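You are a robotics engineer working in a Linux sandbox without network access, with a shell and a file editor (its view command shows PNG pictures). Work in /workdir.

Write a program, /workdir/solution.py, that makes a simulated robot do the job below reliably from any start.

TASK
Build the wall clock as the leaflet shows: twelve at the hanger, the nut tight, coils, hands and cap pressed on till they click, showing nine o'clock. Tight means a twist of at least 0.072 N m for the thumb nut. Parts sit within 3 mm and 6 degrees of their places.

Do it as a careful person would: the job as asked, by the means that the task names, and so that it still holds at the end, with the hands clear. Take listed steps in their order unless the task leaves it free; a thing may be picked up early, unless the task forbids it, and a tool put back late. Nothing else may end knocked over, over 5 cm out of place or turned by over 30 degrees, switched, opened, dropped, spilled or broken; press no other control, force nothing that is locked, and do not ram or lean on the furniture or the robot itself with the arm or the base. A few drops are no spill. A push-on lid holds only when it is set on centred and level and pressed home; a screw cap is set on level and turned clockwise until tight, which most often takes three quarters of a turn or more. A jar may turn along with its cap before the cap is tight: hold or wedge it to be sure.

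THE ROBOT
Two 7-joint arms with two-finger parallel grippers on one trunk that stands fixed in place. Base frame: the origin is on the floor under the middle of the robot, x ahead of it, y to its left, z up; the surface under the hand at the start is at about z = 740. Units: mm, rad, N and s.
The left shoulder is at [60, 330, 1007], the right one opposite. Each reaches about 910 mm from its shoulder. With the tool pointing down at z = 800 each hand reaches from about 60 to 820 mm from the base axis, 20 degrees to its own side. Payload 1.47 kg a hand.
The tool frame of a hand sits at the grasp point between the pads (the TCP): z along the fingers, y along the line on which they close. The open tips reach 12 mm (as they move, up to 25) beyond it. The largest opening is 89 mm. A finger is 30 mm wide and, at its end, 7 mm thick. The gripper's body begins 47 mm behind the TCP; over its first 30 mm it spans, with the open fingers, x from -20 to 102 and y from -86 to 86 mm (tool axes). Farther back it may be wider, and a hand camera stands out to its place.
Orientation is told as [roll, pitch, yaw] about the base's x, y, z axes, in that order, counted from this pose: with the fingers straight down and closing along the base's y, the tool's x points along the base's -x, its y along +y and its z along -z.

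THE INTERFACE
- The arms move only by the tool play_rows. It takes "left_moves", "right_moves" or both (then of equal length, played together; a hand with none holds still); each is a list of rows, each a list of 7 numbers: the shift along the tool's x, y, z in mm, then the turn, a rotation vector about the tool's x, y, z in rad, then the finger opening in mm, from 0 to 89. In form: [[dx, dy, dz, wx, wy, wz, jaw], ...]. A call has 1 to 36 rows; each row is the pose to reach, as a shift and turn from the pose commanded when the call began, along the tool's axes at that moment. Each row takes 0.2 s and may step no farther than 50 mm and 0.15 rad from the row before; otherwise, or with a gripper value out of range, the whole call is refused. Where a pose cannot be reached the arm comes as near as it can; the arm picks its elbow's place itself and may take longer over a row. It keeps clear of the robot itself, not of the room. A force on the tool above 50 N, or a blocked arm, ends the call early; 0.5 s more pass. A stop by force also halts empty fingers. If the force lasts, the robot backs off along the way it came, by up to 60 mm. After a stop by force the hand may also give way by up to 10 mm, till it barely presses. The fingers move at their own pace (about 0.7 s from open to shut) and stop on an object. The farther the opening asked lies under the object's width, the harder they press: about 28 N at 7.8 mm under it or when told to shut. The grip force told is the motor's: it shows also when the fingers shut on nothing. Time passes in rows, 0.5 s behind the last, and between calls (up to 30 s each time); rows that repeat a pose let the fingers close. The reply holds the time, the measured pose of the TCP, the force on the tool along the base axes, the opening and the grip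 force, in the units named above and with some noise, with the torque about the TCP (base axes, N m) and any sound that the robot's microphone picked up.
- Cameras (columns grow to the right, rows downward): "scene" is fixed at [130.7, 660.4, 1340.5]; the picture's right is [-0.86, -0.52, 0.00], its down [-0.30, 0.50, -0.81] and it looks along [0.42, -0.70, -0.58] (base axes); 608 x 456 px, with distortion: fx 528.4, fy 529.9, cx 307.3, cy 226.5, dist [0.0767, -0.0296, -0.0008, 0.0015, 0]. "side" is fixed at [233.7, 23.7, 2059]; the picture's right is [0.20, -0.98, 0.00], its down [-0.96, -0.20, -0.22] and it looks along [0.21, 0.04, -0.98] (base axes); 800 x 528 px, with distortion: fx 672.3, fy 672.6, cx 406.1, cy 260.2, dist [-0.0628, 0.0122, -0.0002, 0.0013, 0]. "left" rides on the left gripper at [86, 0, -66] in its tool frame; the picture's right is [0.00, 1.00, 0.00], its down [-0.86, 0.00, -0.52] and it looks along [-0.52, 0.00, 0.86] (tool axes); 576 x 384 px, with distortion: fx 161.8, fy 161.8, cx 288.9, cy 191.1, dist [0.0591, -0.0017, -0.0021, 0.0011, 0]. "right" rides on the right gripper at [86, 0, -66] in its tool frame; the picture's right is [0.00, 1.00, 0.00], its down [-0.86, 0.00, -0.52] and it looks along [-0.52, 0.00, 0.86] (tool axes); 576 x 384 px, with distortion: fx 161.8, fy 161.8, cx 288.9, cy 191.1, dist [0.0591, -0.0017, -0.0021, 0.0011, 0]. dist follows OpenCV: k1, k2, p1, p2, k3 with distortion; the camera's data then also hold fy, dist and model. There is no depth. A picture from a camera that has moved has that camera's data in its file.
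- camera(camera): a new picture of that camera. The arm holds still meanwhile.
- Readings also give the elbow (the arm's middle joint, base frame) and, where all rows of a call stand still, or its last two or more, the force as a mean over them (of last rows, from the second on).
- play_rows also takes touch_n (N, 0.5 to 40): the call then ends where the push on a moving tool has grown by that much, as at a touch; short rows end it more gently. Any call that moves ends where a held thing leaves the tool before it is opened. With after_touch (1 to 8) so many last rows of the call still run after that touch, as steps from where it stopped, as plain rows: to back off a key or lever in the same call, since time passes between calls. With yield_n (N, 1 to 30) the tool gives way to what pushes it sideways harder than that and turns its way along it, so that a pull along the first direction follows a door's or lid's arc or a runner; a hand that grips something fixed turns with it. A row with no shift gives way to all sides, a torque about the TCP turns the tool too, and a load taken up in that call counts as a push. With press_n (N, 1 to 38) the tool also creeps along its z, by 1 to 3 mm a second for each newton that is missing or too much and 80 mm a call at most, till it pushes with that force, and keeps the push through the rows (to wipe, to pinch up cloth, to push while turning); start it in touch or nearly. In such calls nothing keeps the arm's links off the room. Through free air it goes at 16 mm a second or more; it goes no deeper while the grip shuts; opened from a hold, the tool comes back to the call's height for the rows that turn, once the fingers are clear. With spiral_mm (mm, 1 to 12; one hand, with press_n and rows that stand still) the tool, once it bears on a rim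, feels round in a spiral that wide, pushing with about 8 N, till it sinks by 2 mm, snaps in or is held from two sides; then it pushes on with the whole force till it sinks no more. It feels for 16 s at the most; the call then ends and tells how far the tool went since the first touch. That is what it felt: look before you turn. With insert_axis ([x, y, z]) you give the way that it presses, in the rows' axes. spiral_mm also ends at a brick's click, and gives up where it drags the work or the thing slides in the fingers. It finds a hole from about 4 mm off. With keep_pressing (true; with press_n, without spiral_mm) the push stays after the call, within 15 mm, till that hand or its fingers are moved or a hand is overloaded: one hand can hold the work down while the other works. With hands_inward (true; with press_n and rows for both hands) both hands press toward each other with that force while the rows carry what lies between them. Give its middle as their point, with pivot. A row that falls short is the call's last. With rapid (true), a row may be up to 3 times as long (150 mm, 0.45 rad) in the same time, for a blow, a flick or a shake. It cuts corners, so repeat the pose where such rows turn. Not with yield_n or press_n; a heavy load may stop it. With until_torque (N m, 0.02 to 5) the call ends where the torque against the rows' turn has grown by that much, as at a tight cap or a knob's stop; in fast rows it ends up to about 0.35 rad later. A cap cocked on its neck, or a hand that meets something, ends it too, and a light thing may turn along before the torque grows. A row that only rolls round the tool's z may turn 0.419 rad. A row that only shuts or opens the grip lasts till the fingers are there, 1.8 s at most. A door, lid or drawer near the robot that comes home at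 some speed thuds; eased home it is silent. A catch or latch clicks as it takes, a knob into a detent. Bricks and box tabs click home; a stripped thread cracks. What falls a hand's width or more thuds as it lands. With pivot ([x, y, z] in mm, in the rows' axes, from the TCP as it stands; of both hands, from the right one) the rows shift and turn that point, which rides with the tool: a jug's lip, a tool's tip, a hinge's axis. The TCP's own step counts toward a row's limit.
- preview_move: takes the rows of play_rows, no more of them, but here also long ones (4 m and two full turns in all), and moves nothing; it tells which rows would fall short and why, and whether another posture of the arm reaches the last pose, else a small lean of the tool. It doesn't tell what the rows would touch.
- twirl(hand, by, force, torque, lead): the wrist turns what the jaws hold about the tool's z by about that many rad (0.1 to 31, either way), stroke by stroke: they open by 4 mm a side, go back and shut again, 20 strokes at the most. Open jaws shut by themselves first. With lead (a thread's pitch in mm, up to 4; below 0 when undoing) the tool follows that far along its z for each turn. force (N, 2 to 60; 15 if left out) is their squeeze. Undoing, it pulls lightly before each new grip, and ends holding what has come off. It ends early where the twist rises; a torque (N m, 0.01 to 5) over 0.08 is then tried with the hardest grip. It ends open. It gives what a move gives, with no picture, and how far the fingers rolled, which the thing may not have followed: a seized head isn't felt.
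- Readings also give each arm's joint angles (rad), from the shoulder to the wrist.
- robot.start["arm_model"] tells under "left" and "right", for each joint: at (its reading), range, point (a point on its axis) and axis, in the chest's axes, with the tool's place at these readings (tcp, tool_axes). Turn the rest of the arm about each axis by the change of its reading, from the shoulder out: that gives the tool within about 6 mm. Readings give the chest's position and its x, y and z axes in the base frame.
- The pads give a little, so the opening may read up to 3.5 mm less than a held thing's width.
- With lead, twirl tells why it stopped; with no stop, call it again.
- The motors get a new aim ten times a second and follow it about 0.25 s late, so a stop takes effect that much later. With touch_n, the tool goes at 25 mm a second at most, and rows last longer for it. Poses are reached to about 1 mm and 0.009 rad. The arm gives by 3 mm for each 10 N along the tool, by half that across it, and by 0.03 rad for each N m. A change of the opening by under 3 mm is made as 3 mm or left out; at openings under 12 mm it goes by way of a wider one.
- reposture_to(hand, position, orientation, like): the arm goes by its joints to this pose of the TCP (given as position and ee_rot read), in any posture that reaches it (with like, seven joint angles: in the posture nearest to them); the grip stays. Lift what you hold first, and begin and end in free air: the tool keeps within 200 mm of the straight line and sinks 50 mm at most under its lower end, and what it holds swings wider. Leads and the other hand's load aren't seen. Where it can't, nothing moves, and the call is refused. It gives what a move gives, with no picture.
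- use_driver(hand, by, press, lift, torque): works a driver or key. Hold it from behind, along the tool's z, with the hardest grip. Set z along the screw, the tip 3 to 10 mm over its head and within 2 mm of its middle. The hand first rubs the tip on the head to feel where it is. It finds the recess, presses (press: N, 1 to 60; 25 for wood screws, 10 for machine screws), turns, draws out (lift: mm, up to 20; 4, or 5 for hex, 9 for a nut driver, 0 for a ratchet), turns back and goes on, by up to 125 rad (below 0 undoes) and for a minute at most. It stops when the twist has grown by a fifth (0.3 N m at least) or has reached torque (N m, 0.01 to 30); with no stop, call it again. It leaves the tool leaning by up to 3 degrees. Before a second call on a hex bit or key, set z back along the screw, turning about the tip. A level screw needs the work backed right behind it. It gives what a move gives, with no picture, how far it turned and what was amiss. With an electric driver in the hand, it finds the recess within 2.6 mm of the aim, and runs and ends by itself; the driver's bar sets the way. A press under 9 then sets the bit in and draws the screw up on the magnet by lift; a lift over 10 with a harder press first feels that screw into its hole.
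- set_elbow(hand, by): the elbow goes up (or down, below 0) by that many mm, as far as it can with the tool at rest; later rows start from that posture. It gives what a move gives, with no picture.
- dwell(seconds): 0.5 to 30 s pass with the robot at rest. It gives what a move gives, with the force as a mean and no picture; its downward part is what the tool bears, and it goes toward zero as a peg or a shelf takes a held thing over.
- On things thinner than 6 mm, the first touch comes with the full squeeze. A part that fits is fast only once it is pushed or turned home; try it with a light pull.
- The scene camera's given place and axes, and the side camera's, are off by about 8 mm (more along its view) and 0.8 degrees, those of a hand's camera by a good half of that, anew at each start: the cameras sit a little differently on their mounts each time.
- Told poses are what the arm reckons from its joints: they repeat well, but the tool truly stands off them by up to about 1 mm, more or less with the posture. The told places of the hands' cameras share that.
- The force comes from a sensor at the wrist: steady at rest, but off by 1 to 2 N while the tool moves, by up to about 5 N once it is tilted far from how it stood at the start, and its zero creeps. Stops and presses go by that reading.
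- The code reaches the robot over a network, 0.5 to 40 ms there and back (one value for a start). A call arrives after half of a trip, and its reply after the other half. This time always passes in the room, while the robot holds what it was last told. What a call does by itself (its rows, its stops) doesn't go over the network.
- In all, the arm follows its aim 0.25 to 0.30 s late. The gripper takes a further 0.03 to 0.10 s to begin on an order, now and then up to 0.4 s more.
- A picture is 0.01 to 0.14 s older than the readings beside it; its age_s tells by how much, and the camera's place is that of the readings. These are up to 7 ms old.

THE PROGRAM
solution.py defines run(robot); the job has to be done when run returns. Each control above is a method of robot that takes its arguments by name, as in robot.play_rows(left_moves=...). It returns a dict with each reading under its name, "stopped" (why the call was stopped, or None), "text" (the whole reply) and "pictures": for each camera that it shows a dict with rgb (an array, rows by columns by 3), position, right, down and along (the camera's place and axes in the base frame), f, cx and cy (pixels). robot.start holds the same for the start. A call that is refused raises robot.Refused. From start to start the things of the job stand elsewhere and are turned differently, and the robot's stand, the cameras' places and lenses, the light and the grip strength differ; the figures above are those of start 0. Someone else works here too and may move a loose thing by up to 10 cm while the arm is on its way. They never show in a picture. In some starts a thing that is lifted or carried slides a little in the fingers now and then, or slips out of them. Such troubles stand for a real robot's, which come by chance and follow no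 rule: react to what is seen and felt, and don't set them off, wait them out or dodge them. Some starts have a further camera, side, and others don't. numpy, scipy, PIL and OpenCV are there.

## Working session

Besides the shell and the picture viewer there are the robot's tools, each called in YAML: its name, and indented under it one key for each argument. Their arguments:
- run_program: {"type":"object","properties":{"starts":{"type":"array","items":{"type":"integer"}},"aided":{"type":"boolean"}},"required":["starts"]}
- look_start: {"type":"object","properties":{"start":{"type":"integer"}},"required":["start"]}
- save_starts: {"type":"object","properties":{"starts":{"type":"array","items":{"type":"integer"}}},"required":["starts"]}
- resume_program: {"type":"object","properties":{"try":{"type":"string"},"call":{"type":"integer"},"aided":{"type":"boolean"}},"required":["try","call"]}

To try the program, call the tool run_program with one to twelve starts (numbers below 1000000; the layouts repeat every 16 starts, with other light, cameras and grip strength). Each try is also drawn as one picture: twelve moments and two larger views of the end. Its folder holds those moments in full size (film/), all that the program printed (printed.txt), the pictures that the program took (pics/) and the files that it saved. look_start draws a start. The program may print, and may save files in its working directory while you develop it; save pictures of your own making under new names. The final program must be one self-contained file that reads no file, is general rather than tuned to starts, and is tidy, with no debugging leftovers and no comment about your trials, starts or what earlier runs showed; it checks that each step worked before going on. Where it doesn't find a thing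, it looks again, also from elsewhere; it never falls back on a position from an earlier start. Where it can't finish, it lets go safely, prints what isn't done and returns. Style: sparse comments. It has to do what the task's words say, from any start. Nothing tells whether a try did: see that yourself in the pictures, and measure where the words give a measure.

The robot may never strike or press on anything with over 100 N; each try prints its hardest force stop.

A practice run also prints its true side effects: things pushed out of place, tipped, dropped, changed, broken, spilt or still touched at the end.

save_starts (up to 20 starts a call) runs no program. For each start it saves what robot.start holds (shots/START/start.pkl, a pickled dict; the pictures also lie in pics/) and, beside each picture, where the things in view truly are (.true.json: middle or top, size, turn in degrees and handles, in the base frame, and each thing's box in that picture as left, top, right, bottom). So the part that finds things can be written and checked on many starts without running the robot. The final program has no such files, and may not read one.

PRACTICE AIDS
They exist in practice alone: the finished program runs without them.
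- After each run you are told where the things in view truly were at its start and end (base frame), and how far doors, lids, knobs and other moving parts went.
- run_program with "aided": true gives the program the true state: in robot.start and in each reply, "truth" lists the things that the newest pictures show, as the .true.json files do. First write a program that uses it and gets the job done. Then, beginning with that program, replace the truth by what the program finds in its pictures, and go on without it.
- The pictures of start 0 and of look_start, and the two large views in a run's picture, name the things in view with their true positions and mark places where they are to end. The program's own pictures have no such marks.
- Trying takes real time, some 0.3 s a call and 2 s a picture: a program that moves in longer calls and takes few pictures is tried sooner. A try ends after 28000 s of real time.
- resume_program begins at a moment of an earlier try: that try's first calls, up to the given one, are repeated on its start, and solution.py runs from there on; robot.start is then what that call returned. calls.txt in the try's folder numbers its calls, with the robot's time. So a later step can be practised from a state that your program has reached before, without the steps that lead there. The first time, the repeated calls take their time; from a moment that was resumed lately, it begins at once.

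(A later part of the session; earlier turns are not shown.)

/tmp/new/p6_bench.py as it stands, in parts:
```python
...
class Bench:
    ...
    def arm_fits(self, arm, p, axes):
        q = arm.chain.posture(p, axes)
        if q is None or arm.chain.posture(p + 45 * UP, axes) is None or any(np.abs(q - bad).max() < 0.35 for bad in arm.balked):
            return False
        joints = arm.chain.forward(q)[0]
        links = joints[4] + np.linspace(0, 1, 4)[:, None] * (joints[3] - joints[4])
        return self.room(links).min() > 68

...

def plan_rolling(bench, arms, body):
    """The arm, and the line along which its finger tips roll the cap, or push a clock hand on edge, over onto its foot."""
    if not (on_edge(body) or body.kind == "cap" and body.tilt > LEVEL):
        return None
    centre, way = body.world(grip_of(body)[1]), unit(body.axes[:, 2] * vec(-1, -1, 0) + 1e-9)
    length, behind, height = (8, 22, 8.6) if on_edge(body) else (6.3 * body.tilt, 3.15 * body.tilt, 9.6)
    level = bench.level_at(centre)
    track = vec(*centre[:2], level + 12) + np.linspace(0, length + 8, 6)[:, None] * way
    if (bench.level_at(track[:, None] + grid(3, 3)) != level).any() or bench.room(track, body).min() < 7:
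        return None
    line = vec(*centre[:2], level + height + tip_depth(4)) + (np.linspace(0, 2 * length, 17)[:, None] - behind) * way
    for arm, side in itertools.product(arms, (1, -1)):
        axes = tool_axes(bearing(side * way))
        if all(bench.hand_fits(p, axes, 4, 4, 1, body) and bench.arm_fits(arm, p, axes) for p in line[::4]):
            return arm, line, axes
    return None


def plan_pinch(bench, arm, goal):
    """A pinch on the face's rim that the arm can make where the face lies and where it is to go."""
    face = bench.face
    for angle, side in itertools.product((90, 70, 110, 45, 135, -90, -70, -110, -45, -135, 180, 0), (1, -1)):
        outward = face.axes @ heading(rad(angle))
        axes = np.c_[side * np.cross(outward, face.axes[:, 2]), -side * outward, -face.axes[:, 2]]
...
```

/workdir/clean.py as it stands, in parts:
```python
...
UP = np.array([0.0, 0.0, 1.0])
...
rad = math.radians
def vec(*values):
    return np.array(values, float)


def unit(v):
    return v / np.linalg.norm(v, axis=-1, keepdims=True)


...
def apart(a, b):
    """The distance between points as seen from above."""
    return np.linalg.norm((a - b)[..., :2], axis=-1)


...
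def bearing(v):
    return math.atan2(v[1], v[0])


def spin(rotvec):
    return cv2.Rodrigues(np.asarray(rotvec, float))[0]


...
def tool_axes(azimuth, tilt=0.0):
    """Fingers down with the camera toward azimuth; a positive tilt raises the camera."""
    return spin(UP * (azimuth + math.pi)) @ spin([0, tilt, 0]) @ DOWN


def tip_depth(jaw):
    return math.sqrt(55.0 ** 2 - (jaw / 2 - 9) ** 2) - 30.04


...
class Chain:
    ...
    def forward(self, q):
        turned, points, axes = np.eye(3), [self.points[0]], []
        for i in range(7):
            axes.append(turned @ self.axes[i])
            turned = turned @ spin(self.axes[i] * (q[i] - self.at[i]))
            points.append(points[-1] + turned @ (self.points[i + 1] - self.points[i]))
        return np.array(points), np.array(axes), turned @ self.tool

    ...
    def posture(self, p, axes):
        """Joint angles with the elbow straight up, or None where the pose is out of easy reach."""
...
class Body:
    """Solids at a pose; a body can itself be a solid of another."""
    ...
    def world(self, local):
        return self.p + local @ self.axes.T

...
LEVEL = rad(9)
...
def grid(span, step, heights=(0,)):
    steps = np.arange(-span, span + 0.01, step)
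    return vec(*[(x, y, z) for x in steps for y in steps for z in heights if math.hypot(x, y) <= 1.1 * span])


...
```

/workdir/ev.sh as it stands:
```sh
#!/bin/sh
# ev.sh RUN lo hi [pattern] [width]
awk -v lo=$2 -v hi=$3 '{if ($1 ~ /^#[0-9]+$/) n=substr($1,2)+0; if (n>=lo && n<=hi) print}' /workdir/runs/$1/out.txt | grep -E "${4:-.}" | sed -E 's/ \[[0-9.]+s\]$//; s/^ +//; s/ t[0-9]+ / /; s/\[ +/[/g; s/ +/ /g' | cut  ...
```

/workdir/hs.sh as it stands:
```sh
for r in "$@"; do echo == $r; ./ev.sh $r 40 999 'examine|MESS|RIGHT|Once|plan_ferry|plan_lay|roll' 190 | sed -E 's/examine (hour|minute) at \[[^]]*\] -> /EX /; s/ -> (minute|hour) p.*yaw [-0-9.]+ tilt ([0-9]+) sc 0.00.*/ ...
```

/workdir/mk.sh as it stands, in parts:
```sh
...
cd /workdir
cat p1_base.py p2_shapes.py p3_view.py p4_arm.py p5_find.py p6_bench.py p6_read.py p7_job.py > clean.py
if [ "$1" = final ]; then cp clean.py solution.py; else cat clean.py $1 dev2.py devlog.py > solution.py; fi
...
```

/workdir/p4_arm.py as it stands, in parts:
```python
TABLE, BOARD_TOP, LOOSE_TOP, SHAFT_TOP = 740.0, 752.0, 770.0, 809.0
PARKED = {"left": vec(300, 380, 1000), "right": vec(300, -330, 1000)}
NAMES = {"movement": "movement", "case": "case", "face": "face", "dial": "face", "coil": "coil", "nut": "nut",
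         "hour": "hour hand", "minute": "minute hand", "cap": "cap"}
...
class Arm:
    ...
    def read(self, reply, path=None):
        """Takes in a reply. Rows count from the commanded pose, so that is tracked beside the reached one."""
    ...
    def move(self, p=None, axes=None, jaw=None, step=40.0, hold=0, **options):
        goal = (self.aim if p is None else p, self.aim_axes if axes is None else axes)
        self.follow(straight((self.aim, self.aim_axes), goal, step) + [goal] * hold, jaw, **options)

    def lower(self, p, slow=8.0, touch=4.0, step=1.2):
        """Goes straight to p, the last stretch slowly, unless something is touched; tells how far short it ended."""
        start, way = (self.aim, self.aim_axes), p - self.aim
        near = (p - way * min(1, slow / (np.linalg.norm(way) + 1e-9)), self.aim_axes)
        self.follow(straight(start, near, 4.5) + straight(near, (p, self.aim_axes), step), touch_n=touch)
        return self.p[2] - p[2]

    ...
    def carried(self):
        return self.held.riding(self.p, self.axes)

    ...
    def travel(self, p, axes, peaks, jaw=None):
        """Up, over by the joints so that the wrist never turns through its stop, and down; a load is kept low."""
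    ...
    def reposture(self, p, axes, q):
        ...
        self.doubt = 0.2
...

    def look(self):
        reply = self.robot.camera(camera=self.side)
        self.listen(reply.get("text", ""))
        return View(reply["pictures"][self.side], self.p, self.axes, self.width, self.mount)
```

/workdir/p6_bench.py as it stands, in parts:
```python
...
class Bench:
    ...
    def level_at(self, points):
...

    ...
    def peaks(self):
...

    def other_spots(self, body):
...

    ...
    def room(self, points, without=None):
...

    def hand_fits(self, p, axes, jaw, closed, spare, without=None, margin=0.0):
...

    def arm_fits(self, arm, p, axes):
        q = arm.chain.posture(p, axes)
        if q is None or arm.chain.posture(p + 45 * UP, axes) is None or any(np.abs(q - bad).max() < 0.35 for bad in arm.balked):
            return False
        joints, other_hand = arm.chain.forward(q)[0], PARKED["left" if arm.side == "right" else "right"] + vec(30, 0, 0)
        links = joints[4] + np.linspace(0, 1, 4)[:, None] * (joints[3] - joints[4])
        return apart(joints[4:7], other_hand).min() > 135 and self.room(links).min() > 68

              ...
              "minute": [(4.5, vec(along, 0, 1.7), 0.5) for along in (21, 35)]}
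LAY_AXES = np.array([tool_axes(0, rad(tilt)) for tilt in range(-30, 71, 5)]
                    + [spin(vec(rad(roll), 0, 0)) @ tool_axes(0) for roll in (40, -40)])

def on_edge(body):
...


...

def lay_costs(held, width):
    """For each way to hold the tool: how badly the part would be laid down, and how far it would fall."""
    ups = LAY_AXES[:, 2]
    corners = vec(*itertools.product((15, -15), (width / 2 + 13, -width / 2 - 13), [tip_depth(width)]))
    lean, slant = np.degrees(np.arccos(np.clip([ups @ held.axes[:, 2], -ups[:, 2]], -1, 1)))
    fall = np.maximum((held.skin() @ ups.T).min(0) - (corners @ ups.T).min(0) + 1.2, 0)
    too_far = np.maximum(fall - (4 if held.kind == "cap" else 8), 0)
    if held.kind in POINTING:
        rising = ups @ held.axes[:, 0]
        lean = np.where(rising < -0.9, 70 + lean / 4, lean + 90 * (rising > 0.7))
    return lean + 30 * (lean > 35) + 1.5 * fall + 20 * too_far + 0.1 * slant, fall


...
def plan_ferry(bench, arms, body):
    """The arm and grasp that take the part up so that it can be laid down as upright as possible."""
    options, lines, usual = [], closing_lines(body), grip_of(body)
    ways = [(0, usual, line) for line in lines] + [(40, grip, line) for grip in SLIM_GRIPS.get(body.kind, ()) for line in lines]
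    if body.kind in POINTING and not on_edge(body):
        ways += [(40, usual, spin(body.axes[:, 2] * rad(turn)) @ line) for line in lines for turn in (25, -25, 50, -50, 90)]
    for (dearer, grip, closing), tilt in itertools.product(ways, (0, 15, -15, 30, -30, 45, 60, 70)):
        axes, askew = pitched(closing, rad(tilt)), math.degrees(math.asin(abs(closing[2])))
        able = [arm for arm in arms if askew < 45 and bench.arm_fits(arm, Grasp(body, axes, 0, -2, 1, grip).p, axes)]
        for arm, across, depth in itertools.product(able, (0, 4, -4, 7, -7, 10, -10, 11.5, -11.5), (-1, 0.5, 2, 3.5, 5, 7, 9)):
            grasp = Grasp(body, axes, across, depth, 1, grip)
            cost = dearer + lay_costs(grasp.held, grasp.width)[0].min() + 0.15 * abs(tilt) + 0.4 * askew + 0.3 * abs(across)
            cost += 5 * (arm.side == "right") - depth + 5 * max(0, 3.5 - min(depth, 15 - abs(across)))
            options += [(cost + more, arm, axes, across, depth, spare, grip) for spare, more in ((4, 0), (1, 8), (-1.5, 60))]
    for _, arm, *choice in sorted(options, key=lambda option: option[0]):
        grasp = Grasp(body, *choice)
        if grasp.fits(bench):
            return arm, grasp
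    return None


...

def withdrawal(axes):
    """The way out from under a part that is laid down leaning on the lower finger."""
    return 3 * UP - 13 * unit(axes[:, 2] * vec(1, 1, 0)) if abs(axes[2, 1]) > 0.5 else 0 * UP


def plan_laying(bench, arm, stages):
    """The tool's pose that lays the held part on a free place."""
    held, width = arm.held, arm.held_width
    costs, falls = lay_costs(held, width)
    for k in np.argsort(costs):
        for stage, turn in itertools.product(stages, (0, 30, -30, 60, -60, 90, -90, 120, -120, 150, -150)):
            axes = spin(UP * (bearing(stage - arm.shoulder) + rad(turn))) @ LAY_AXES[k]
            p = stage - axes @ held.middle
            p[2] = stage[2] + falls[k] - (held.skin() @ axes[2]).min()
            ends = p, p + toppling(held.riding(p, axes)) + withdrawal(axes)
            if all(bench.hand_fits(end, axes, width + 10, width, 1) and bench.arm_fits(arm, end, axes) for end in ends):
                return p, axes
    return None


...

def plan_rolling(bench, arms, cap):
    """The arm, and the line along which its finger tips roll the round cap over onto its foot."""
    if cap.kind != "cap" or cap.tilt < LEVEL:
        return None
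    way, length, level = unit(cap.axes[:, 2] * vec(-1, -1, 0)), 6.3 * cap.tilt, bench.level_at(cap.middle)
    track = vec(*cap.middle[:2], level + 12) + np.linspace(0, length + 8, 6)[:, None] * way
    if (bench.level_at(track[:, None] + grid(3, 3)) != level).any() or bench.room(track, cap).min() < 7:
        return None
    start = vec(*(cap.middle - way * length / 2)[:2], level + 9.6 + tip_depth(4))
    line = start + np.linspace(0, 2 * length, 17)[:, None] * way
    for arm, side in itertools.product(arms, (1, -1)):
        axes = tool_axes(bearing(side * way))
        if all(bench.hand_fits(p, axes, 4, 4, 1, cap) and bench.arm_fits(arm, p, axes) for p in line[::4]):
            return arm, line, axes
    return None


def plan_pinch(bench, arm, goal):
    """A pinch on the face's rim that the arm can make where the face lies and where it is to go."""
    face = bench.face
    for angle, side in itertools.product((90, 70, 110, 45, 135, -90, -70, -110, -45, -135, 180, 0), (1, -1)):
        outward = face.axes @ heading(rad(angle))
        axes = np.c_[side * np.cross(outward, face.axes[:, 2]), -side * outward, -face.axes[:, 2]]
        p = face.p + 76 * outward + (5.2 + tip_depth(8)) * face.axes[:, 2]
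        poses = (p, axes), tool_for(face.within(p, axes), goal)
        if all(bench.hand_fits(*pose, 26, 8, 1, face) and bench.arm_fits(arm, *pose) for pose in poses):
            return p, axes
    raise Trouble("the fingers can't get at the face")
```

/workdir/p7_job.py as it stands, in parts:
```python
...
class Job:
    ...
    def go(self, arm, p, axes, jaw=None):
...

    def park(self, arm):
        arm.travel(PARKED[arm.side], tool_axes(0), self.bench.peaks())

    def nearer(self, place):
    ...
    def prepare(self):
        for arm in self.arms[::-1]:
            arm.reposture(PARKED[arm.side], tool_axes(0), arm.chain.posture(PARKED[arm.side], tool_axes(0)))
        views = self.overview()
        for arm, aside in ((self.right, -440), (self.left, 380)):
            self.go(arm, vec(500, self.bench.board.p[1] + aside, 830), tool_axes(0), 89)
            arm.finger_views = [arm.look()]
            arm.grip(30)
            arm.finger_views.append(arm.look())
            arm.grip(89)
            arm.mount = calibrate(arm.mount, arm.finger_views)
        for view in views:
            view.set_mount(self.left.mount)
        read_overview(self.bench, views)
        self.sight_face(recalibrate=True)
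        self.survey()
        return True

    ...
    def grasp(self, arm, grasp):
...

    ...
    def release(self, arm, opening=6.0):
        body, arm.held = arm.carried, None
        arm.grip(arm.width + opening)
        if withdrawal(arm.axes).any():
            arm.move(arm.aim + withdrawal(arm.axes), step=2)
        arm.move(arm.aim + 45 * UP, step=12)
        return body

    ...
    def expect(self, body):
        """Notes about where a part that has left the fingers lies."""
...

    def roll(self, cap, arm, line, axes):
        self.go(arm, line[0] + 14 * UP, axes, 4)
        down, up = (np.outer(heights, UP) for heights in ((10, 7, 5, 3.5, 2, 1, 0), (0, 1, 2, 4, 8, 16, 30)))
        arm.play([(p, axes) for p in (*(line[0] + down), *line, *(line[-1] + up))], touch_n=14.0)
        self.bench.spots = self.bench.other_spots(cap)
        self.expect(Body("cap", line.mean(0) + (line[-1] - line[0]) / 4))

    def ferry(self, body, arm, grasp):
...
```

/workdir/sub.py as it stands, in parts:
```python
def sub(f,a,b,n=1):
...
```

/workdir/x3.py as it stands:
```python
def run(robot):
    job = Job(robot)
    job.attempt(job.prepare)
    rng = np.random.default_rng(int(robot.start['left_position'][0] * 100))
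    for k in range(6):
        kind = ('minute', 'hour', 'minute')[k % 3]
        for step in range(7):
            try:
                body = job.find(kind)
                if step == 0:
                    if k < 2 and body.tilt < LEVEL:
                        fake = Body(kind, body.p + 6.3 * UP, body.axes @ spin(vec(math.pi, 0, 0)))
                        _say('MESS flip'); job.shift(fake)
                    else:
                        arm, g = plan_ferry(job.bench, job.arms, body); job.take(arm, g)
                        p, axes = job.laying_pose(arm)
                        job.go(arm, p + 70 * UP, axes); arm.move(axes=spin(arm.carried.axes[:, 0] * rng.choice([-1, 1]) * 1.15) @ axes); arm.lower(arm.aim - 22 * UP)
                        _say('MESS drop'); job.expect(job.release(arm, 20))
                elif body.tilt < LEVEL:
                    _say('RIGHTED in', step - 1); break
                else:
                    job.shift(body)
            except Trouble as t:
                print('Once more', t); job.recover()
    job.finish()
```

```bash
cd /workdir && python3 - <<'E'
from sub import sub
import re
s=open('p6_bench.py').read()
a=s.index('def plan_rolling'); b=s.index('def plan_pinch')
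s=s[:a]+'''def plan_rolling(bench, arms, body):
    """The arm, and the line along which its finger tips roll the round cap, or tip a clock hand's hub, onto its foot."""
    if not on_edge(body) and (body.kind != "cap" or body.tilt < LEVEL):
        return None
    way, length = unit(body.axes[:, 2] * vec(-1, -1, 0)), 6.3 * body.tilt
    centre = body.middle if body.kind == "cap" else body.world(3.2 * UP)
    level = bench.level_at(centre)
    track = vec(*centre[:2], level + 12) + np.linspace(0, length + 8, 6)[:, None] * way
    if (bench.level_at(track[:, None] + grid(3, 3)) != level).any() or bench.room(track, body).min() < 7:
        return None
    if body.kind == "cap":
        ends = [vec(*centre[:2], level + 9.6) + share * length * way for share in (-0.5, 1.5)]
    else:
        ends = centre - 21 * way + UP, centre - 6 * way + 5.5 * UP
    line = np.linspace(*ends, 17) + tip_depth(4) * UP
    for arm, side in itertools.product(arms, (1, -1)):
        axes = tool_axes(bearing(side * way))
        if all(bench.hand_fits(p, axes, 4, 4, 1, body) and bench.arm_fits(arm, p, axes) for p in line[::4]):
            return arm, line, axes
    return None


'''+s[b:]
a=s.index('def withdrawal'); b=s.index('def plan_laying')
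s=s[:a]+s[b:]
open('p6_bench.py','w').write(s)
sub('p6_bench.py',' + withdrawal(axes)','')
sub('p6_bench.py','''LAY_AXES = np.array([tool_axes(0, rad(tilt)) for tilt in range(-30, 71, 5)]
                    + [spin(vec(rad(roll), 0, 0)) @ tool_axes(0) for roll in (40, -40)])''','''LAY_AXES = np.array([tool_axes(0, rad(tilt)) for tilt in range(-30, 71, 5)])''')
sub('p6_bench.py','def lay_costs(held, width):','def lay_costs(arm, held, width):')
sub('p6_bench.py','return lean + 30 * (lean > 35) + 1.5 * fall + 20 * too_far + 0.1 * slant, fall','return lean + 30 * (lean > 35) + 1.5 * fall + 20 * too_far + 0.1 * slant + 999 * (slant > STEEPEST[arm.side]), fall')
sub('p6_bench.py','lay_costs(grasp.held, grasp.width)','lay_costs(arm, grasp.held, grasp.width)')
sub('p6_bench.py','lay_costs(held, width)\n    for k','lay_costs(arm, held, width)\n    for k')
sub('p6_bench.py','''        q = arm.chain.posture(p, axes)
        if q is None or arm''','''        q = arm.chain.posture(p, axes) if -axes[2, 2] > math.cos(rad(STEEPEST[arm.side])) else None
        if q is None or arm''')
sub('p4_arm.py','NAMES = {"movement"','''# How far the tool may lean, in degrees; the right arm has a wall beside it.
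STEEPEST = {"left": 90, "right": 37}
NAMES = {"movement"''')
sub('p7_job.py','''        if withdrawal(arm.axes).any():
            arm.move(arm.aim + withdrawal(arm.axes), step=2)
''','')
sub('p7_job.py','''    def roll(self, cap, arm, line, axes):''','''    def roll(self, body, arm, line, axes):''')
sub('p7_job.py','''        self.bench.spots = self.bench.other_spots(cap)
        self.expect(Body("cap", line.mean(0) + (line[-1] - line[0]) / 4))
''','''        self.bench.spots = self.bench.other_spots(body)
        self.expect(Body(body.kind, body.p + (line[-1] - line[0]) / 2, body.axes))
''')
sub('p7_job.py','''        arm.travel(PARKED[arm.side], tool_axes(0), self.bench.peaks())
''','''        """The last stretch goes by the joints, which keeps the elbow from swinging out."""
        arm.travel(PARKED[arm.side] + vec(170, 0, 0), tool_axes(0), self.bench.peaks())
        arm.fold()
''')
sub('p7_job.py','''            arm.reposture(PARKED[arm.side], tool_axes(0), arm.chain.posture(PARKED[arm.side], tool_axes(0)))
''','''            arm.fold()
''')
sub('p4_arm.py','''    def look(self):''','''    def fold(self):
        pose = PARKED[self.side], tool_axes(0)
        self.reposture(*pose, self.chain.posture(*pose))

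    def look(self):''')
E
sed -i 's/fake = Body(kind, body.p + 6.3 \* UP, body.axes @ spin(vec(math.pi, 0, 0)))/fake = Body(kind, body.p + 6.3 * UP, body.axes @ spin(vec(math.pi, 0, 0)))/' x3.py
python3 - <<'E'
from sub import sub
sub('/workdir/x3.py','''job.go(arm, p + 70 * UP, axes); arm.move(axes=spin(arm.carried.axes[:, 0] * rng.choice([-1, 1]) * 1.15) @ axes); arm.lower(arm.aim - 22 * UP)''',
'''job.go(arm, p + 70 * UP, axes)
                        if arm is job.left:
                            opts = [spin(arm.carried.axes[:, 0] * s * 1.15) @ axes for s in (1, -1)]
                            arm.move(axes=min(opts, key=lambda a: a[1, 2])); arm.lower(arm.aim - 22 * UP)''')
E
./mk.sh x3.py
```

```text
Traceback (most recent call last):
  File "<stdin>", line 2, in <module>
  File "/workdir/sub.py", line 2, in sub
    s=open('/workdir/'+f).read(); assert s.count(a)>=1,(f,a); s=s.replace(a,b) if n==0 else s.replace(a,b,n); open('/workdir/'+f,'w').write(s)
      ~~~~^^^^^^^^^^^^^^^
FileNotFoundError: [Errno 2] No such file or directory: '/workdir//workdir/x3.py'
```

run_program:
  starts: [20,3,8,5]
  aided: true

```text
start 20: the program ran to its end; ended at 1093 s after 434 calls; force stops 0; side effects: none; picture: runs/030_start20/film.png
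truly, at the start (base frame, mm): clock movement middle [714.0, -14.0, 776.0], turned -5.0 degrees; pink clock face middle [593.0, 335.0, 768.0], turned -140.0 degrees; hour coil middle [420.0, -5.0, 748.0], turned -25.0 degrees; hour coil middle [409.0, -71.0, 748.0], turned -153.0 degrees; hour coil middle [543.0, 15.0, 760.0], turned -90.0 degrees; hour coil middle [543.0, -45.0, 760.0], turned -90.0 degrees; thumb nut middle [543.0, -105.0, 756.0], turned -90.0 degrees; hour hand middle [610.0, -22.0, 755.0], turned -98.0 degrees; minute hand middle [665.0, -101.0, 755.0], turned -43.0 degrees; pearl cap middle [523.0, -155.0, 746.0], turned 96.0 degrees; clock case middle [571.0, 140.0, 769.0], turned -90.0 degrees; green work board middle [593.0, 140.0, 757.0], turned -90.0 degrees
truly, at the end (base frame, mm): clock movement middle [714.0, -14.0, 776.0], turned -5.0 degrees; pink clock face middle [593.0, 335.0, 768.0], turned -140.0 degrees; hour coil middle [420.0, -5.0, 748.0], turned -25.0 degrees; hour coil middle [409.0, -71.0, 748.0], turned -153.0 degrees; hour coil middle [482.0, 14.0, 760.0], turned -91.0 degrees; hour coil middle [543.0, -45.0, 760.0], turned -90.0 degrees; thumb nut middle [543.0, -105.0, 756.0], turned -90.0 degrees; hour hand middle [627.0, 25.0, 755.0], turned -3.0 degrees; minute hand middle [387.0, 80.0, 743.0], turned 79.0 degrees; pearl cap middle [523.0, -155.0, 746.0], turned 96.0 degrees; clock case middle [571.0, 140.0, 769.0], turned -90.0 degrees
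#194 Once more the left arm stopped short

start 3: the program ran to its end; ended at 1516 s after 547 calls; force stops 0; side effects: none; picture: runs/030_start3/film.png
truly, at the start (base frame, mm): clock movement middle [817.0, 176.0, 776.0], turned -86.0 degrees; pink clock face middle [693.0, 335.0, 768.0], turned -140.0 degrees; hour coil middle [525.0, 58.0, 748.0], turned 79.0 degrees; hour coil middle [532.0, -9.0, 747.0], turned -73.0 degrees; hour coil middle [632.0, 11.0, 760.0], turned -135.0 degrees; hour coil middle [643.0, -45.0, 760.0], turned -90.0 degrees; thumb nut middle [643.0, -105.0, 756.0], turned -90.0 degrees; hour hand middle [697.0, -7.0, 755.0], turned -92.0 degrees; minute hand middle [741.0, -123.0, 755.0], turned -68.0 degrees; pearl cap middle [427.0, -25.0, 746.0], turned 21.0 degrees; clock case middle [671.0, 140.0, 769.0], turned -90.0 degrees; green work board middle [693.0, 140.0, 757.0], turned -90.0 degrees
truly, at the end (base frame, mm): clock movement middle [817.0, 176.0, 776.0], turned -86.0 degrees; pink clock face middle [693.0, 335.0, 768.0], turned -140.0 degrees; hour coil middle [525.0, 58.0, 748.0], turned 79.0 degrees; hour coil middle [532.0, -9.0, 747.0], turned -73.0 degrees; hour coil middle [632.0, 11.0, 760.0], turned -135.0 degrees; hour coil middle [643.0, -45.0, 760.0], turned -90.0 degrees; thumb nut middle [643.0, -105.0, 756.0], turned -90.0 degrees; hour hand middle [390.0, -197.0, 743.0], turned -26.0 degrees; minute hand middle [440.0, -29.0, 744.0], turned 75.0 degrees; pearl cap middle [356.0, -44.0, 746.0], turned 20.0 degrees
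#145 Once more the minute hand slipped in the fingers

start 8: the program ran to its end; ended at 1483 s after 573 calls; force stops 0; side effects: none; picture: runs/030_start8/film.png
truly, at the start (base frame, mm): clock movement middle [733.0, 7.0, 776.0], turned 12.0 degrees; pink clock face middle [643.0, 335.0, 768.0], turned -140.0 degrees; hour coil middle [514.0, 9.0, 760.0], turned -94.0 degrees; hour coil middle [548.0, -71.0, 760.0], turned 31.0 degrees; hour coil middle [593.0, 15.0, 760.0], turned -90.0 degrees; hour coil middle [593.0, -45.0, 760.0], turned -90.0 degrees; thumb nut middle [593.0, -105.0, 756.0], turned -90.0 degrees; hour hand middle [631.0, -29.0, 755.0], turned 94.0 degrees; minute hand middle [738.0, -104.0, 755.0], turned -60.0 degrees; pearl cap middle [599.0, -179.0, 746.0], turned -72.0 degrees; clock case middle [621.0, 140.0, 769.0], turned -90.0 degrees; green work board middle [643.0, 140.0, 757.0], turned -90.0 degrees
truly, at the end (base frame, mm): clock movement middle [733.0, 7.0, 776.0], turned 12.0 degrees; pink clock face middle [643.0, 335.0, 768.0], turned -140.0 degrees; hour coil middle [514.0, 9.0, 760.0], turned -94.0 degrees; hour coil middle [548.0, -71.0, 760.0], turned 31.0 degrees; hour coil middle [593.0, 15.0, 760.0], turned -90.0 degrees; hour coil middle [593.0, -45.0, 760.0], turned -90.0 degrees; thumb nut middle [593.0, -105.0, 756.0], turned -90.0 degrees; hour hand middle [362.0, -204.0, 743.0], turned -126.0 degrees; minute hand middle [381.0, -120.0, 743.0], turned -150.0 degrees; pearl cap middle [599.0, -179.0, 746.0], turned -72.0 degrees
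#65 Once more the minute hand slipped in the fingers

start 5: the program ran to its end; ended at 1151 s after 427 calls; force stops 0; side effects: none; picture: runs/030_start5/film.png
truly, at the start (base frame, mm): clock movement middle [760.0, -33.0, 776.0], turned 41.0 degrees; pink clock face middle [643.0, 335.0, 768.0], turned -140.0 degrees; hour coil middle [470.0, 106.0, 748.0], turned 8.0 degrees; hour coil middle [473.0, -34.0, 748.0], turned 92.0 degrees; hour coil middle [593.0, 15.0, 760.0], turned -90.0 degrees; hour coil middle [561.0, -37.0, 760.0], turned -33.0 degrees; thumb nut middle [593.0, -105.0, 756.0], turned -90.0 degrees; hour hand middle [660.0, -22.0, 755.0], turned -98.0 degrees; minute hand middle [660.0, -93.0, 755.0], turned 50.0 degrees; pearl cap middle [507.0, -99.0, 758.0], turned 28.0 degrees; clock case middle [621.0, 140.0, 769.0], turned -90.0 degrees; green work board middle [643.0, 140.0, 757.0], turned -90.0 degrees
truly, at the end (base frame, mm): clock movement middle [760.0, -33.0, 776.0], turned 41.0 degrees; pink clock face middle [643.0, 335.0, 768.0], turned -140.0 degrees; hour coil middle [470.0, 106.0, 748.0], turned 8.0 degrees; hour coil middle [473.0, -34.0, 748.0], turned 92.0 degrees; hour coil middle [593.0, 15.0, 760.0], turned -90.0 degrees; hour coil middle [561.0, -37.0, 760.0], turned -33.0 degrees; thumb nut middle [593.0, -105.0, 756.0], turned -90.0 degrees; hour hand middle [371.0, 126.0, 743.0], turned -155.0 degrees; minute hand middle [455.0, -175.0, 743.0], turned -170.0 degrees; pearl cap middle [507.0, -99.0, 758.0], turned 28.0 degrees
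#64 Once more the left arm stopped short
```

```bash
cd /workdir; ./hs.sh 030_start20 030_start3 030_start8 030_start5 2>&1 | sed -E 's/ (left|right) az [^;]*;//g; s/ sc [0-9.]+//g; s/#[0-9]+ lay \[[^]]*\] tilt/lay/g; s/#[0-9]+ (RIGHTED|MESS)/\1/g; s/EX (hour|minute) tilt [0-9]+ /\1 /g; s/roll (left|right)[^;]*;/ROLL;/g' | cut -c1-420; grep -H -E "out of reach|leant" runs/030*/log.txt | sed -E 's/=\(.*\) ->/ ->/' | cut -c1-330 | head
```

```text
== 030_start20
#56 minute T0; MESS flip; #56 lay 115; #84 minute T0; RIGHTED in 0; 
#92 hour T0; MESS flip; #92 lay 110; #112 hour T180; #112 lay 110; #131 hour T0; RIGHTED in 1; 
#141 minute T0; #141 lay 0; MESS drop; #168 minute T0; RIGHTED in 0; 
#176 minute T0; #176 lay 0; MESS drop; Once more the left arm stopped short; #204 EX None; #236 minute T0; RIGHTED in 1; 
#244 EX None; #274 hour T0; #274 lay 0; MESS drop; #296 hour T0; RIGHTED in 0; 
#309 minute T0; #309 lay 0; MESS drop; #334 EX None; #365 minute T90; #365 lay 90; #388 minute T90; #390 ROLL; #398 minute T90; #401 ROLL; #409 minute T90; #412 ROLL; #420 minute T90; #423 ROLL; #431 minute T0; RIGHTED in 5; 

== 030_start3
#56 minute T0; MESS flip; #56 lay 115; #81 minute T0; RIGHTED in 0; 
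#89 hour T0; MESS flip; #89 lay 115; #114 hour T90; #116 ROLL; #124 hour T0; RIGHTED in 1; 
#134 minute T0; #134 lay 0; Once more the minute hand slipped in the fingers; #164 EX None; #195 minute T90; #200 ROLL; #214 minute T90; #219 ROLL; #231 minute T90; #236 ROLL; #248 minute T90; #255 ROLL; #267 minute T90; #274 ROLL; #286 minute T90; #293 ROLL; #305 minute T90; #305 lay 90; MESS drop; #334 minute T90; #337 ROLL; #345 minute T90; #348 ROLL; #356 minute T90; #359 ROLL; #369 minute T0; RIGHTED in 3; 
#377 hour T0; #377 lay 0; MESS drop; #396 EX None; #427 hour T0; RIGHTED in 0; 
#435 minute T0; #435 lay 0; MESS drop; #453 EX None; #482 minute T175; #482 lay 106; #503 minute T90; #505 ROLL; #513 minute T90; #515 ROLL; #523 minute T90; #525 ROLL; #533 minute T90; #535 ROLL; #543 minute T90; #545 ROLL; 
== 030_start8
#56 minute T0; MESS flip; #56 lay 115; Once more the minute hand slipped in the fingers; #80 EX None; #111 minute T90; #111 lay 90; #129 minute T90; #131 ROLL; #139 minute T0; RIGHTED in 2; 
#147 hour T0; MESS flip; #147 lay 110; #167 hour T0; RIGHTED in 0; 
#175 minute T0; #175 lay 0; MESS drop; #199 EX None; #232 minute T175; #232 lay 106; #251 minute T0; RIGHTED in 1; 
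#259 minute T0; #259 lay 0; MESS drop; #278 EX None; #309 minute T175; #309 lay 115; #328 minute T175; #328 lay 106; #349 minute T0; RIGHTED in 2; 
#380 hour T0; #380 lay 0; MESS drop; #400 EX None; #433 hour T90; #435 ROLL; #443 hour T90; #448 ROLL; #462 hour T0; RIGHTED in 2; 
#470 minute T0; #470 lay 0; MESS drop; #489 EX None; #520 minute T90; #522 ROLL; #532 minute T90; #537 ROLL; #547 minute T90; #550 ROLL; #560 minute T90; #563 ROLL; #571 minute T0; RIGHTED in 4; 

== 030_start5
#56 minute T0; MESS flip; #56 lay 125; Once more the left arm stopped short; lay 125; #81 minute T0; RIGHTED in 0; 
#91 hour T0; MESS flip; #91 lay 110; #110 hour T180; #110 lay 110; #129 hour T90; #132 ROLL; #140 hour T0; RIGHTED in 2; 
#148 minute T0; #148 lay 0; MESS drop; #167 minute T175; #167 lay 106; #185 minute T175; #185 lay 106; #204 minute T90; #206 ROLL; #214 minute T90; #216 ROLL; #224 minute T90; #226 ROLL; #234 minute T90; #236 ROLL; #244 minute T90; #244 lay 90; MESS drop; #262 minute T175; #262 lay 106; #282 minute T0; RIGHTED in 1; 
#290 hour T0; #290 lay 0; MESS drop; #310 EX None; #340 hour T180; #340 lay 110; #361 hour T0; RIGHTED in 1; 
#371 minute T0; #371 lay 0; MESS drop; #391 EX None; #424 minute T0; RIGHTED in 0; 

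runs/030_start20/log.txt:194 play_rows left -> 484.4 [354.0, -125.0, 827.6] [0.0, -0.435, 1.325] [-0.2, 0.2, 0.3] [-0.05, -0.01, -0.04] 88.9 0.0 ['left hand out of reach, approached as far as the arm can: row 18 (row 18: the arm would meet the other arm; short by 18.0 mm and 0.0 rad)']
runs/030_start5/log.txt:64 play_rows left -> 146.9 [502.9, -118.6, 927.0] [-0.501, 0.78, 2.953] [1.0, -0.2, 0.2] [0.01, 0.11, 0.07] 11.9 28.2 ['left hand out of reach, approached as far as the arm can: row 20 (row 20: the arm would meet the other arm; short by 17.0 mm and 0.122 rad)']
runs/030_start5/log.txt:156 play_rows left -> 404.8 [452.8, -153.1, 838.6] [-0.543, -0.002, 2.255] [0.5, -0.4, 0.1] [0.05, 0.06, 0.05] 11.9 28.0 ['left hand out of reach, approached as far as the arm can: row 5 (row 5: the arm would meet the other arm; short by 0.0 mm and 0.087 rad)']
runs/030_start5/log.txt:251 play_rows left -> 708.4 [421.5, -138.6, 837.6] [-0.471, 0.015, 2.271] [0.9, -0.2, 0.4] [0.02, 0.12, 0.04] 7.2 28.1 ['left hand out of reach, approached as far as the arm can: row 5 (row 5: the arm would meet the other arm; short by 0.0 mm and 0.175 rad)']
```

```bash
cd /workdir && python3 - <<'E'
from sub import sub
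sub('p6_bench.py','ends = centre - 21 * way + UP, centre - 6 * way + 5.5 * UP','ends = centre - 20.7 * way - 3.5 * UP, centre - 8.7 * way + 8.5 * UP')
sub('p6_bench.py','''        joints, other_hand = arm.chain.forward(q)[0], PARKED["left" if arm.side == "right" else "right"] + vec(30, 0, 0)
''','''        joints = arm.chain.forward(q)[0]
''')
sub('p6_bench.py','return apart(joints[4:7], other_hand).min() > 135 and self.room','return self.room')
sub('p4_arm.py','"right": vec(300, -330, 1000)}','"right": vec(270, -330, 1220)}')
sub('x3.py','''job.go(arm, p + 70 * UP, axes); arm.move(axes=spin(arm.carried.axes[:, 0] * rng.choice([-1, 1]) * 1.15) @ axes); arm.lower(arm.aim - 22 * UP)''',
'''job.go(arm, p + 70 * UP, axes)
                        if arm is job.left:
                            opts = [spin(arm.carried.axes[:, 0] * s * 1.3) @ axes for s in (1, -1)]
                            arm.move(axes=min(opts, key=lambda a: a[1, 2])); arm.lower(arm.aim - 22 * UP)''')
E
./mk.sh x3.py
```

```text
(no output)
```

run_program:
  starts: [20,3,8]
  aided: true

```text
start 20: the program ran to its end; ended at 855 s after 356 calls; force stops 0; side effects: none; picture: runs/031_start20/film.png
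truly, at the start (base frame, mm): clock movement middle [714.0, -14.0, 776.0], turned -5.0 degrees; pink clock face middle [593.0, 335.0, 768.0], turned -140.0 degrees; hour coil middle [420.0, -5.0, 748.0], turned -25.0 degrees; hour coil middle [409.0, -71.0, 748.0], turned -153.0 degrees; hour coil middle [543.0, 15.0, 760.0], turned -90.0 degrees; hour coil middle [543.0, -45.0, 760.0], turned -90.0 degrees; thumb nut middle [543.0, -105.0, 756.0], turned -90.0 degrees; hour hand middle [610.0, -22.0, 755.0], turned -98.0 degrees; minute hand middle [665.0, -101.0, 755.0], turned -43.0 degrees; pearl cap middle [523.0, -155.0, 746.0], turned 96.0 degrees; clock case middle [571.0, 140.0, 769.0], turned -90.0 degrees; green work board middle [593.0, 140.0, 757.0], turned -90.0 degrees
truly, at the end (base frame, mm): clock movement middle [714.0, -14.0, 776.0], turned -5.0 degrees; pink clock face middle [593.0, 335.0, 768.0], turned -140.0 degrees; hour coil middle [420.0, -5.0, 748.0], turned -25.0 degrees; hour coil middle [410.0, -71.0, 748.0], turned -152.0 degrees; hour coil middle [543.0, 15.0, 760.0], turned -90.0 degrees; hour coil middle [543.0, -45.0, 760.0], turned -90.0 degrees; thumb nut middle [543.0, -105.0, 756.0], turned -90.0 degrees; hour hand middle [682.0, 225.0, 755.0], turned -133.0 degrees; minute hand middle [408.0, -86.0, 743.0], turned -108.0 degrees; pearl cap middle [523.0, -155.0, 746.0], turned 96.0 degrees; clock case middle [571.0, 140.0, 769.0], turned -90.0 degrees
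#66 Once more the minute hand slipped in the fingers
#174 Once more something is in the way of the fingers at the minute hand
#194 Once more something is in the way of the fingers at the minute hand
#343 Once more something is in the way of the fingers at the minute hand

start 3: the program ran to its end; ended at 1070 s after 401 calls; force stops 0; side effects: none; picture: runs/031_start3/film.png
truly, at the start (base frame, mm): clock movement middle [817.0, 176.0, 776.0], turned -86.0 degrees; pink clock face middle [693.0, 335.0, 768.0], turned -140.0 degrees; hour coil middle [525.0, 58.0, 748.0], turned 79.0 degrees; hour coil middle [532.0, -9.0, 747.0], turned -73.0 degrees; hour coil middle [632.0, 11.0, 760.0], turned -135.0 degrees; hour coil middle [643.0, -45.0, 760.0], turned -90.0 degrees; thumb nut middle [643.0, -105.0, 756.0], turned -90.0 degrees; hour hand middle [697.0, -7.0, 755.0], turned -92.0 degrees; minute hand middle [741.0, -123.0, 755.0], turned -68.0 degrees; pearl cap middle [427.0, -25.0, 746.0], turned 21.0 degrees; clock case middle [671.0, 140.0, 769.0], turned -90.0 degrees; green work board middle [693.0, 140.0, 757.0], turned -90.0 degrees
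truly, at the end (base frame, mm): clock movement middle [817.0, 176.0, 776.0], turned -86.0 degrees; pink clock face middle [693.0, 335.0, 768.0], turned -140.0 degrees; hour coil middle [525.0, 58.0, 748.0], turned 79.0 degrees; hour coil middle [532.0, -9.0, 747.0], turned -73.0 degrees; hour coil middle [632.0, 11.0, 760.0], turned -135.0 degrees; hour coil middle [643.0, -45.0, 760.0], turned -90.0 degrees; thumb nut middle [643.0, -105.0, 756.0], turned -90.0 degrees; hour hand middle [452.0, -218.0, 743.0], turned 123.0 degrees; minute hand middle [404.0, -189.0, 743.0], turned 95.0 degrees; pearl cap middle [427.0, -25.0, 746.0], turned 21.0 degrees
#120 Once more the hour hand slipped in the fingers
#387 Once more the minute hand slipped in the fingers

start 8: the program ran to its end; ended at 1323 s after 510 calls; force stops 0; side effects: none; picture: runs/031_start8/film.png
truly, at the start (base frame, mm): clock movement middle [733.0, 7.0, 776.0], turned 12.0 degrees; pink clock face middle [643.0, 335.0, 768.0], turned -140.0 degrees; hour coil middle [514.0, 9.0, 760.0], turned -94.0 degrees; hour coil middle [548.0, -71.0, 760.0], turned 31.0 degrees; hour coil middle [593.0, 15.0, 760.0], turned -90.0 degrees; hour coil middle [593.0, -45.0, 760.0], turned -90.0 degrees; thumb nut middle [593.0, -105.0, 756.0], turned -90.0 degrees; hour hand middle [631.0, -29.0, 755.0], turned 94.0 degrees; minute hand middle [738.0, -104.0, 755.0], turned -60.0 degrees; pearl cap middle [599.0, -179.0, 746.0], turned -72.0 degrees; clock case middle [621.0, 140.0, 769.0], turned -90.0 degrees; green work board middle [643.0, 140.0, 757.0], turned -90.0 degrees
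truly, at the end (base frame, mm): clock movement middle [733.0, 7.0, 776.0], turned 12.0 degrees; pink clock face middle [643.0, 335.0, 768.0], turned -140.0 degrees; hour coil middle [514.0, 9.0, 760.0], turned -94.0 degrees; hour coil middle [548.0, -71.0, 760.0], turned 31.0 degrees; hour coil middle [593.0, 15.0, 760.0], turned -90.0 degrees; hour coil middle [593.0, -45.0, 760.0], turned -90.0 degrees; thumb nut middle [593.0, -105.0, 756.0], turned -90.0 degrees; hour hand middle [380.0, -145.0, 743.0], turned -165.0 degrees; minute hand middle [393.0, -21.0, 743.0], turned -90.0 degrees; pearl cap middle [599.0, -179.0, 746.0], turned -72.0 degrees
#66 Once more the minute hand slipped in the fingers
```

```bash
cd /workdir && cat > hs2.sh <<'E'
./hs.sh "$@" 2>&1 | sed -E 's/ (left|right) az [^;]*;//g; s/ sc [0-9.]+//g; s/#[0-9]+ lay \[[^]]*\] tilt/lay/g; s/#[0-9]+ (RIGHTED|MESS)/\1/g; s/EX (hour|minute) tilt [0-9]+ /\1 /g; s/roll (left|right)[^;]*;/ROLL;/g' | cut -c1-420
E
chmod +x hs2.sh; ./hs2.sh 031_start20 031_start3 031_start8; grep -H -E "out of reach|leant" runs/031*/log.txt | sed -E 's/=\(.*\) ->/ ->/' | cut -c1-330 | head -5; ./ev.sh 031_start20 160 200 'examine|ferry|fit1|Once|lower' 200
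```

```text
== 031_start20
#56 minute T0; MESS flip; #56 lay 115; Once more the minute hand slipped in the fingers; #81 EX None; #112 minute T0; RIGHTED in 0; 
#120 hour T0; MESS flip; #120 lay 110; #140 hour T180; #140 lay 80; #160 hour T0; RIGHTED in 1; 
#170 minute T0; #170 Once more something is in the way of the fingers at the minute hand; #183 minute T0; RIGHTED in 0; 
#191 minute T0; #191 Once more something is in the way of the fingers at the minute hand; #203 minute T0; RIGHTED in 0; 
#213 hour T0; #213 lay 0; MESS drop; #233 hour T180; #233 lay 109; lay 109; #257 hour T180; #257 lay 110; #279 hour T20; #279 lay 10; #298 hour T0; RIGHTED in 3; 
#310 EX None; #340 minute T0; #340 Once more something is in the way of the fingers at the minute hand; #354 minute T0; RIGHTED in 0; 

== 031_start3
#56 minute T0; MESS flip; #56 lay 115; #80 minute T175; #80 lay 76; #101 minute T0; RIGHTED in 1; 
#111 hour T0; MESS flip; #111 lay 115; Once more the hour hand slipped in the fingers; #136 hour T90; #139 ROLL; #147 hour T0; RIGHTED in 1; 
#157 minute T0; #157 lay 0; MESS drop; #180 EX None; #212 minute T175; #212 lay 106; #235 minute T90; #237 ROLL; #245 minute T90; #248 ROLL; #256 minute T90; #259 ROLL; #267 minute T90; #272 ROLL; #280 minute T90; #282 ROLL; #290 minute T90; #290 lay 90; MESS drop; #313 minute T0; RIGHTED in 0; 
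#321 hour T0; #321 lay 0; MESS drop; #342 EX None; #373 hour T0; RIGHTED in 0; 
#381 minute T0; #381 lay 0; Once more the minute hand slipped in the fingers; #398 minute T0; RIGHTED in 0; 

== 031_start8
#56 minute T0; MESS flip; #56 lay 115; Once more the minute hand slipped in the fingers; #81 EX None; #112 minute T0; RIGHTED in 0; 
#120 hour T0; MESS flip; #120 lay 110; #140 hour T90; #142 ROLL; #150 hour T90; #152 ROLL; #160 hour T90; #164 ROLL; #172 hour T90; #174 ROLL; #182 hour T90; #184 ROLL; #192 hour T90; #195 ROLL; #203 minute T0; #203 lay 0; MESS drop; #228 EX None; #261 minute T0; RIGHTED in 0; 
#269 minute T0; #269 lay 0; MESS drop; #289 EX None; #323 minute T90; #323 lay 90; #340 minute T90; #342 ROLL; #350 minute T90; #353 ROLL; #361 minute T90; #361 lay 90; #378 minute T90; #380 ROLL; #388 minute T90; #391 ROLL; #399 hour T0; #399 lay 0; MESS drop; #419 EX None; #450 hour T0; RIGHTED in 0; 
#458 minute T90; #458 lay 90; MESS drop; #476 EX None; #507 minute T0; RIGHTED in 0; 

#160 examine hour at [485. -26. 752.] -> hour p[465.1 -33.3 752. ] yaw 16.5 tilt 0 sc 0.68 | err [0.1 -0.7 0.5] T0 dyaw 0.5
#170 examine minute at [392. -80. 740.] -> minute p[388.6 -80.3 740. ] yaw -18.2 tilt 0 sc 0.55 | err [-0.4 -0.5 0.5] T0 dyaw -0.2
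#170 plan_ferry left az 162 lean 0 x_up 0.00 pt [0. 0. 22.9] jaw 24
#173 fit1 minute shift [1.3 -0.1 0. ] tool [-1.2 0.3 -0. ] sc 0.65
Once more something is in the way of the fingers at the minute hand
#183 examine minute at [392. -80. 740.] -> minute p[388.7 -80.3 740. ] yaw -18.3 tilt 0 sc 0.56 | err [-0.3 -0.6 0.5] T0 dyaw -0.3
#191 examine minute at [392. -80. 740.] -> minute p[388.6 -80.4 740. ] yaw -18.2 tilt 0 sc 0.61 | err [-0.4 -0.6 0.5] T0 dyaw -0.2
#191 plan_ferry left az 162 lean 0 x_up 0.00 pt [7. 0. 22.9] jaw 24
#193 fit1 minute shift [1. 0.2 0. ] tool [-0.9 0.5 -0. ] sc 0.68
Once more something is in the way of the fingers at the minute hand
```

```bash
cd /workdir && ./ev.sh 031_start8 139 196 'examine|roll' 200; ./ev.sh 031_start3 230 292 'examine|roll' 200;  ./ev.sh 030_start3 500 550 'examine|roll' 200; sed -n '/^def on_edge/,+2p' p6_bench.py; grep -n -E '"(hour|minute)"' p2_shapes.py | cut -c1-260; ./lg.sh 031_start8 141 142 200
```

```text
#140 examine hour at [431. -45. 740.] -> hour p[422.3 -51.2 746.9] yaw 49.2 tilt 91 sc 0.54 | err [-0.3 0.4 -0.6] T90 dyaw 0.2
#142 roll left [404.2 -35.6 767.9] -> [413.3 -43.4 779.9] stopped None
#150 examine hour at [429. -48. 740.] -> hour p[425.5 -53.7 746.8] yaw 48.7 tilt 90 sc 0.53 | err [-0.1 0.8 -0.5] T90 dyaw -0.3
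#152 roll left [407.5 -38. 767.9] -> [416.5 -45.9 779.9] stopped None
#160 examine hour at [432. -51. 740.] -> hour p[427.7 -56.4 746.8] yaw 52.4 tilt 90 sc 0.53 | err [-0.6 0.4 -0.5] T90 dyaw 0.4
#164 roll left [408.8 -41.9 767.8] -> [418.3 -49.2 779.8] stopped None
#172 examine hour at [434. -53. 740.] -> hour p[429.5 -59.7 747. ] yaw 56.9 tilt 91 sc 0.53 | err [-0.8 0.5 -0.5] T90 dyaw -0.1
#174 roll left [409.4 -46.7 767.9] -> [419.5 -53.3 779.9] stopped None
#182 examine hour at [436. -56. 740.] -> hour p[432.4 -62.5 746.8] yaw 64.0 tilt 90 sc 0.52 | err [-0.4 0. -0.6] T90 dyaw 0.0
#184 roll left [410.9 -52.1 767.8] -> [421.7 -57.3 779.8] stopped None
#192 examine hour at [438. -58. 740.] -> hour p[437.3 -65.9 746.8] yaw 71.4 tilt 90 sc 0.51 | err [-0.1 -0.2 -0.6] T90 dyaw 0.4
#195 roll left [414.6 -58.3 767.8] -> [426. -62.1 779.8] stopped None
#235 examine minute at [420. -148. 740.] -> minute p[399.1 -140.6 746.1] yaw -0.2 tilt 92 sc 0.57 | err [0. -0.2 -0. ] T90 dyaw -90.2
#237 roll left [399.1 -116.7 767. ] -> [399.1 -128.7 779. ] stopped None
#245 examine minute at [413. -144. 740.] -> minute p[399.5 -145. 746.3] yaw 4.1 tilt 92 sc 0.54 | err [0.1 -0.1 0.1] T90 dyaw -89.9
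#248 roll left [397.6 -121.2 767.1] -> [398.6 -133.1 779.1] stopped None
#256 examine minute at [414. -147. 740.] -> minute p[400.3 -150.1 746.1] yaw 7.9 tilt 92 sc 0.55 | err [-0.5 0.1 -0.1] T90 dyaw -90.1
#259 roll left [397. -126.5 766.9] -> [398.6 -138.4 778.9] stopped None
#267 examine minute at [415. -151. 740.] -> minute p[401.7 -154.4 746.1] yaw 11.2 tilt 91 sc 0.58 | err [0.5 -0.1 0. ] T90 dyaw -89.8
#272 roll left [396.9 -131. 767. ] -> [399.3 -142.8 779. ] stopped None
#280 examine minute at [416. -155. 740.] -> minute p[402.7 -157.9 746. ] yaw 15.0 tilt 92 sc 0.61 | err [0. 0.6 -0.1] T90 dyaw -90.0
#282 roll left [396.4 -134.8 766.9] -> [399.6 -146.4 778.9] stopped None
#290 examine minute at [417. -157. 740.] -> minute p[403.6 -161.7 746.2] yaw 18.4 tilt 92 sc 0.60 | err [0.4 -0.1 0.2] T90 dyaw -89.6
#503 examine minute at [421. -5. 740.] -> minute p[404. -22.1 746. ] yaw 38.1 tilt 92 sc 0.64 | err [-0.5 -0. -0. ] T90 dyaw -89.9
#505 roll left [389.1 -3.1 771.4] -> [398.3 -14.9 775.9] stopped None
#513 examine minute at [418. -17. 740.] -> minute p[409.3 -28.6 746. ] yaw 44.2 tilt 91 sc 0.60 | err [0.1 0.7 -0.1] T90 dyaw -89.8
#515 roll left [392.4 -11.3 771.5] -> [402.9 -22.1 776. ] stopped None
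#523 examine minute at [422. -22. 740.] -> minute p[415.8 -34.6 746.1] yaw 50.7 tilt 92 sc 0.66 | err [-0.3 0. 0.1] T90 dyaw -90.3
#525 roll left [397. -19.3 771.5] -> [408.6 -28.8 776. ] stopped None
#533 examine minute at [428. -27. 740.] -> minute p[423.6 -40.3 746.3] yaw 57.2 tilt 92 sc 0.65 | err [-0.6 0.3 0.2] T90 dyaw -89.8
#535 roll left [403.2 -27.3 771.7] -> [415.8 -35.4 776.2] stopped None
#543 examine minute at [435. -31. 740.] -> minute p[430.2 -45.3 746.1] yaw 67.4 tilt 91 sc 0.61 | err [-0.4 0.4 0.1] T90 dyaw -90.6
#545 roll left [407.9 -36. 771.6] -> [421.7 -41.8 776.1] stopped None
def on_edge(body):
    return body.kind in POINTING and abs(body.axes[2, 1]) > 0.85

156:    "hour": [Tube(6.8, 0, 6.3, 2.6), pointer(2.3, 24, 30.3, 3.2)],
157:    "minute": [Tube(5.8, 0, 6.3, 1.7), pointer(2.25, 37, 45, 3.4)],
163:MIDDLES = {"movement": vec(-8, 0, 8), "coil": vec(0, 0, 5), "nut": vec(0, 0, 4), "hour": vec(7, 0, 3),
164:           "minute": vec(14, 0, 3), "cap": vec(0, 0, 5)}
165:POINTING = {"hour": math.pi / 2, "minute": 0.0}
141 left=(30, [54.01, 9.03, -14.69, -0.53, 0.19, -2.39, 4.0]) -> 350.1 [403.9, -36.4, 781.6] [0.001, 0.002, 2.433] [-0.4, -0.2, 0.4] [0.02, -0.05, -0.01] 4.7 0.0 []
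142 left=(31, [11.96, -0.15, -28.05, 0.0, -0.0, 0.0, 4.0]) touch_n=14.0 -> 357.3 [412.9, -43.2, 809.6] [0.001, 0.002, 2.431] [-0.1, -0.3, 0.1] [0.06, -0.01, -0.01] 4.7 0.0 []
   >>> roll left [404.2 -35.6 767.9] -> [413.3 -43.4 779.9] stopped None [0.0s]
```

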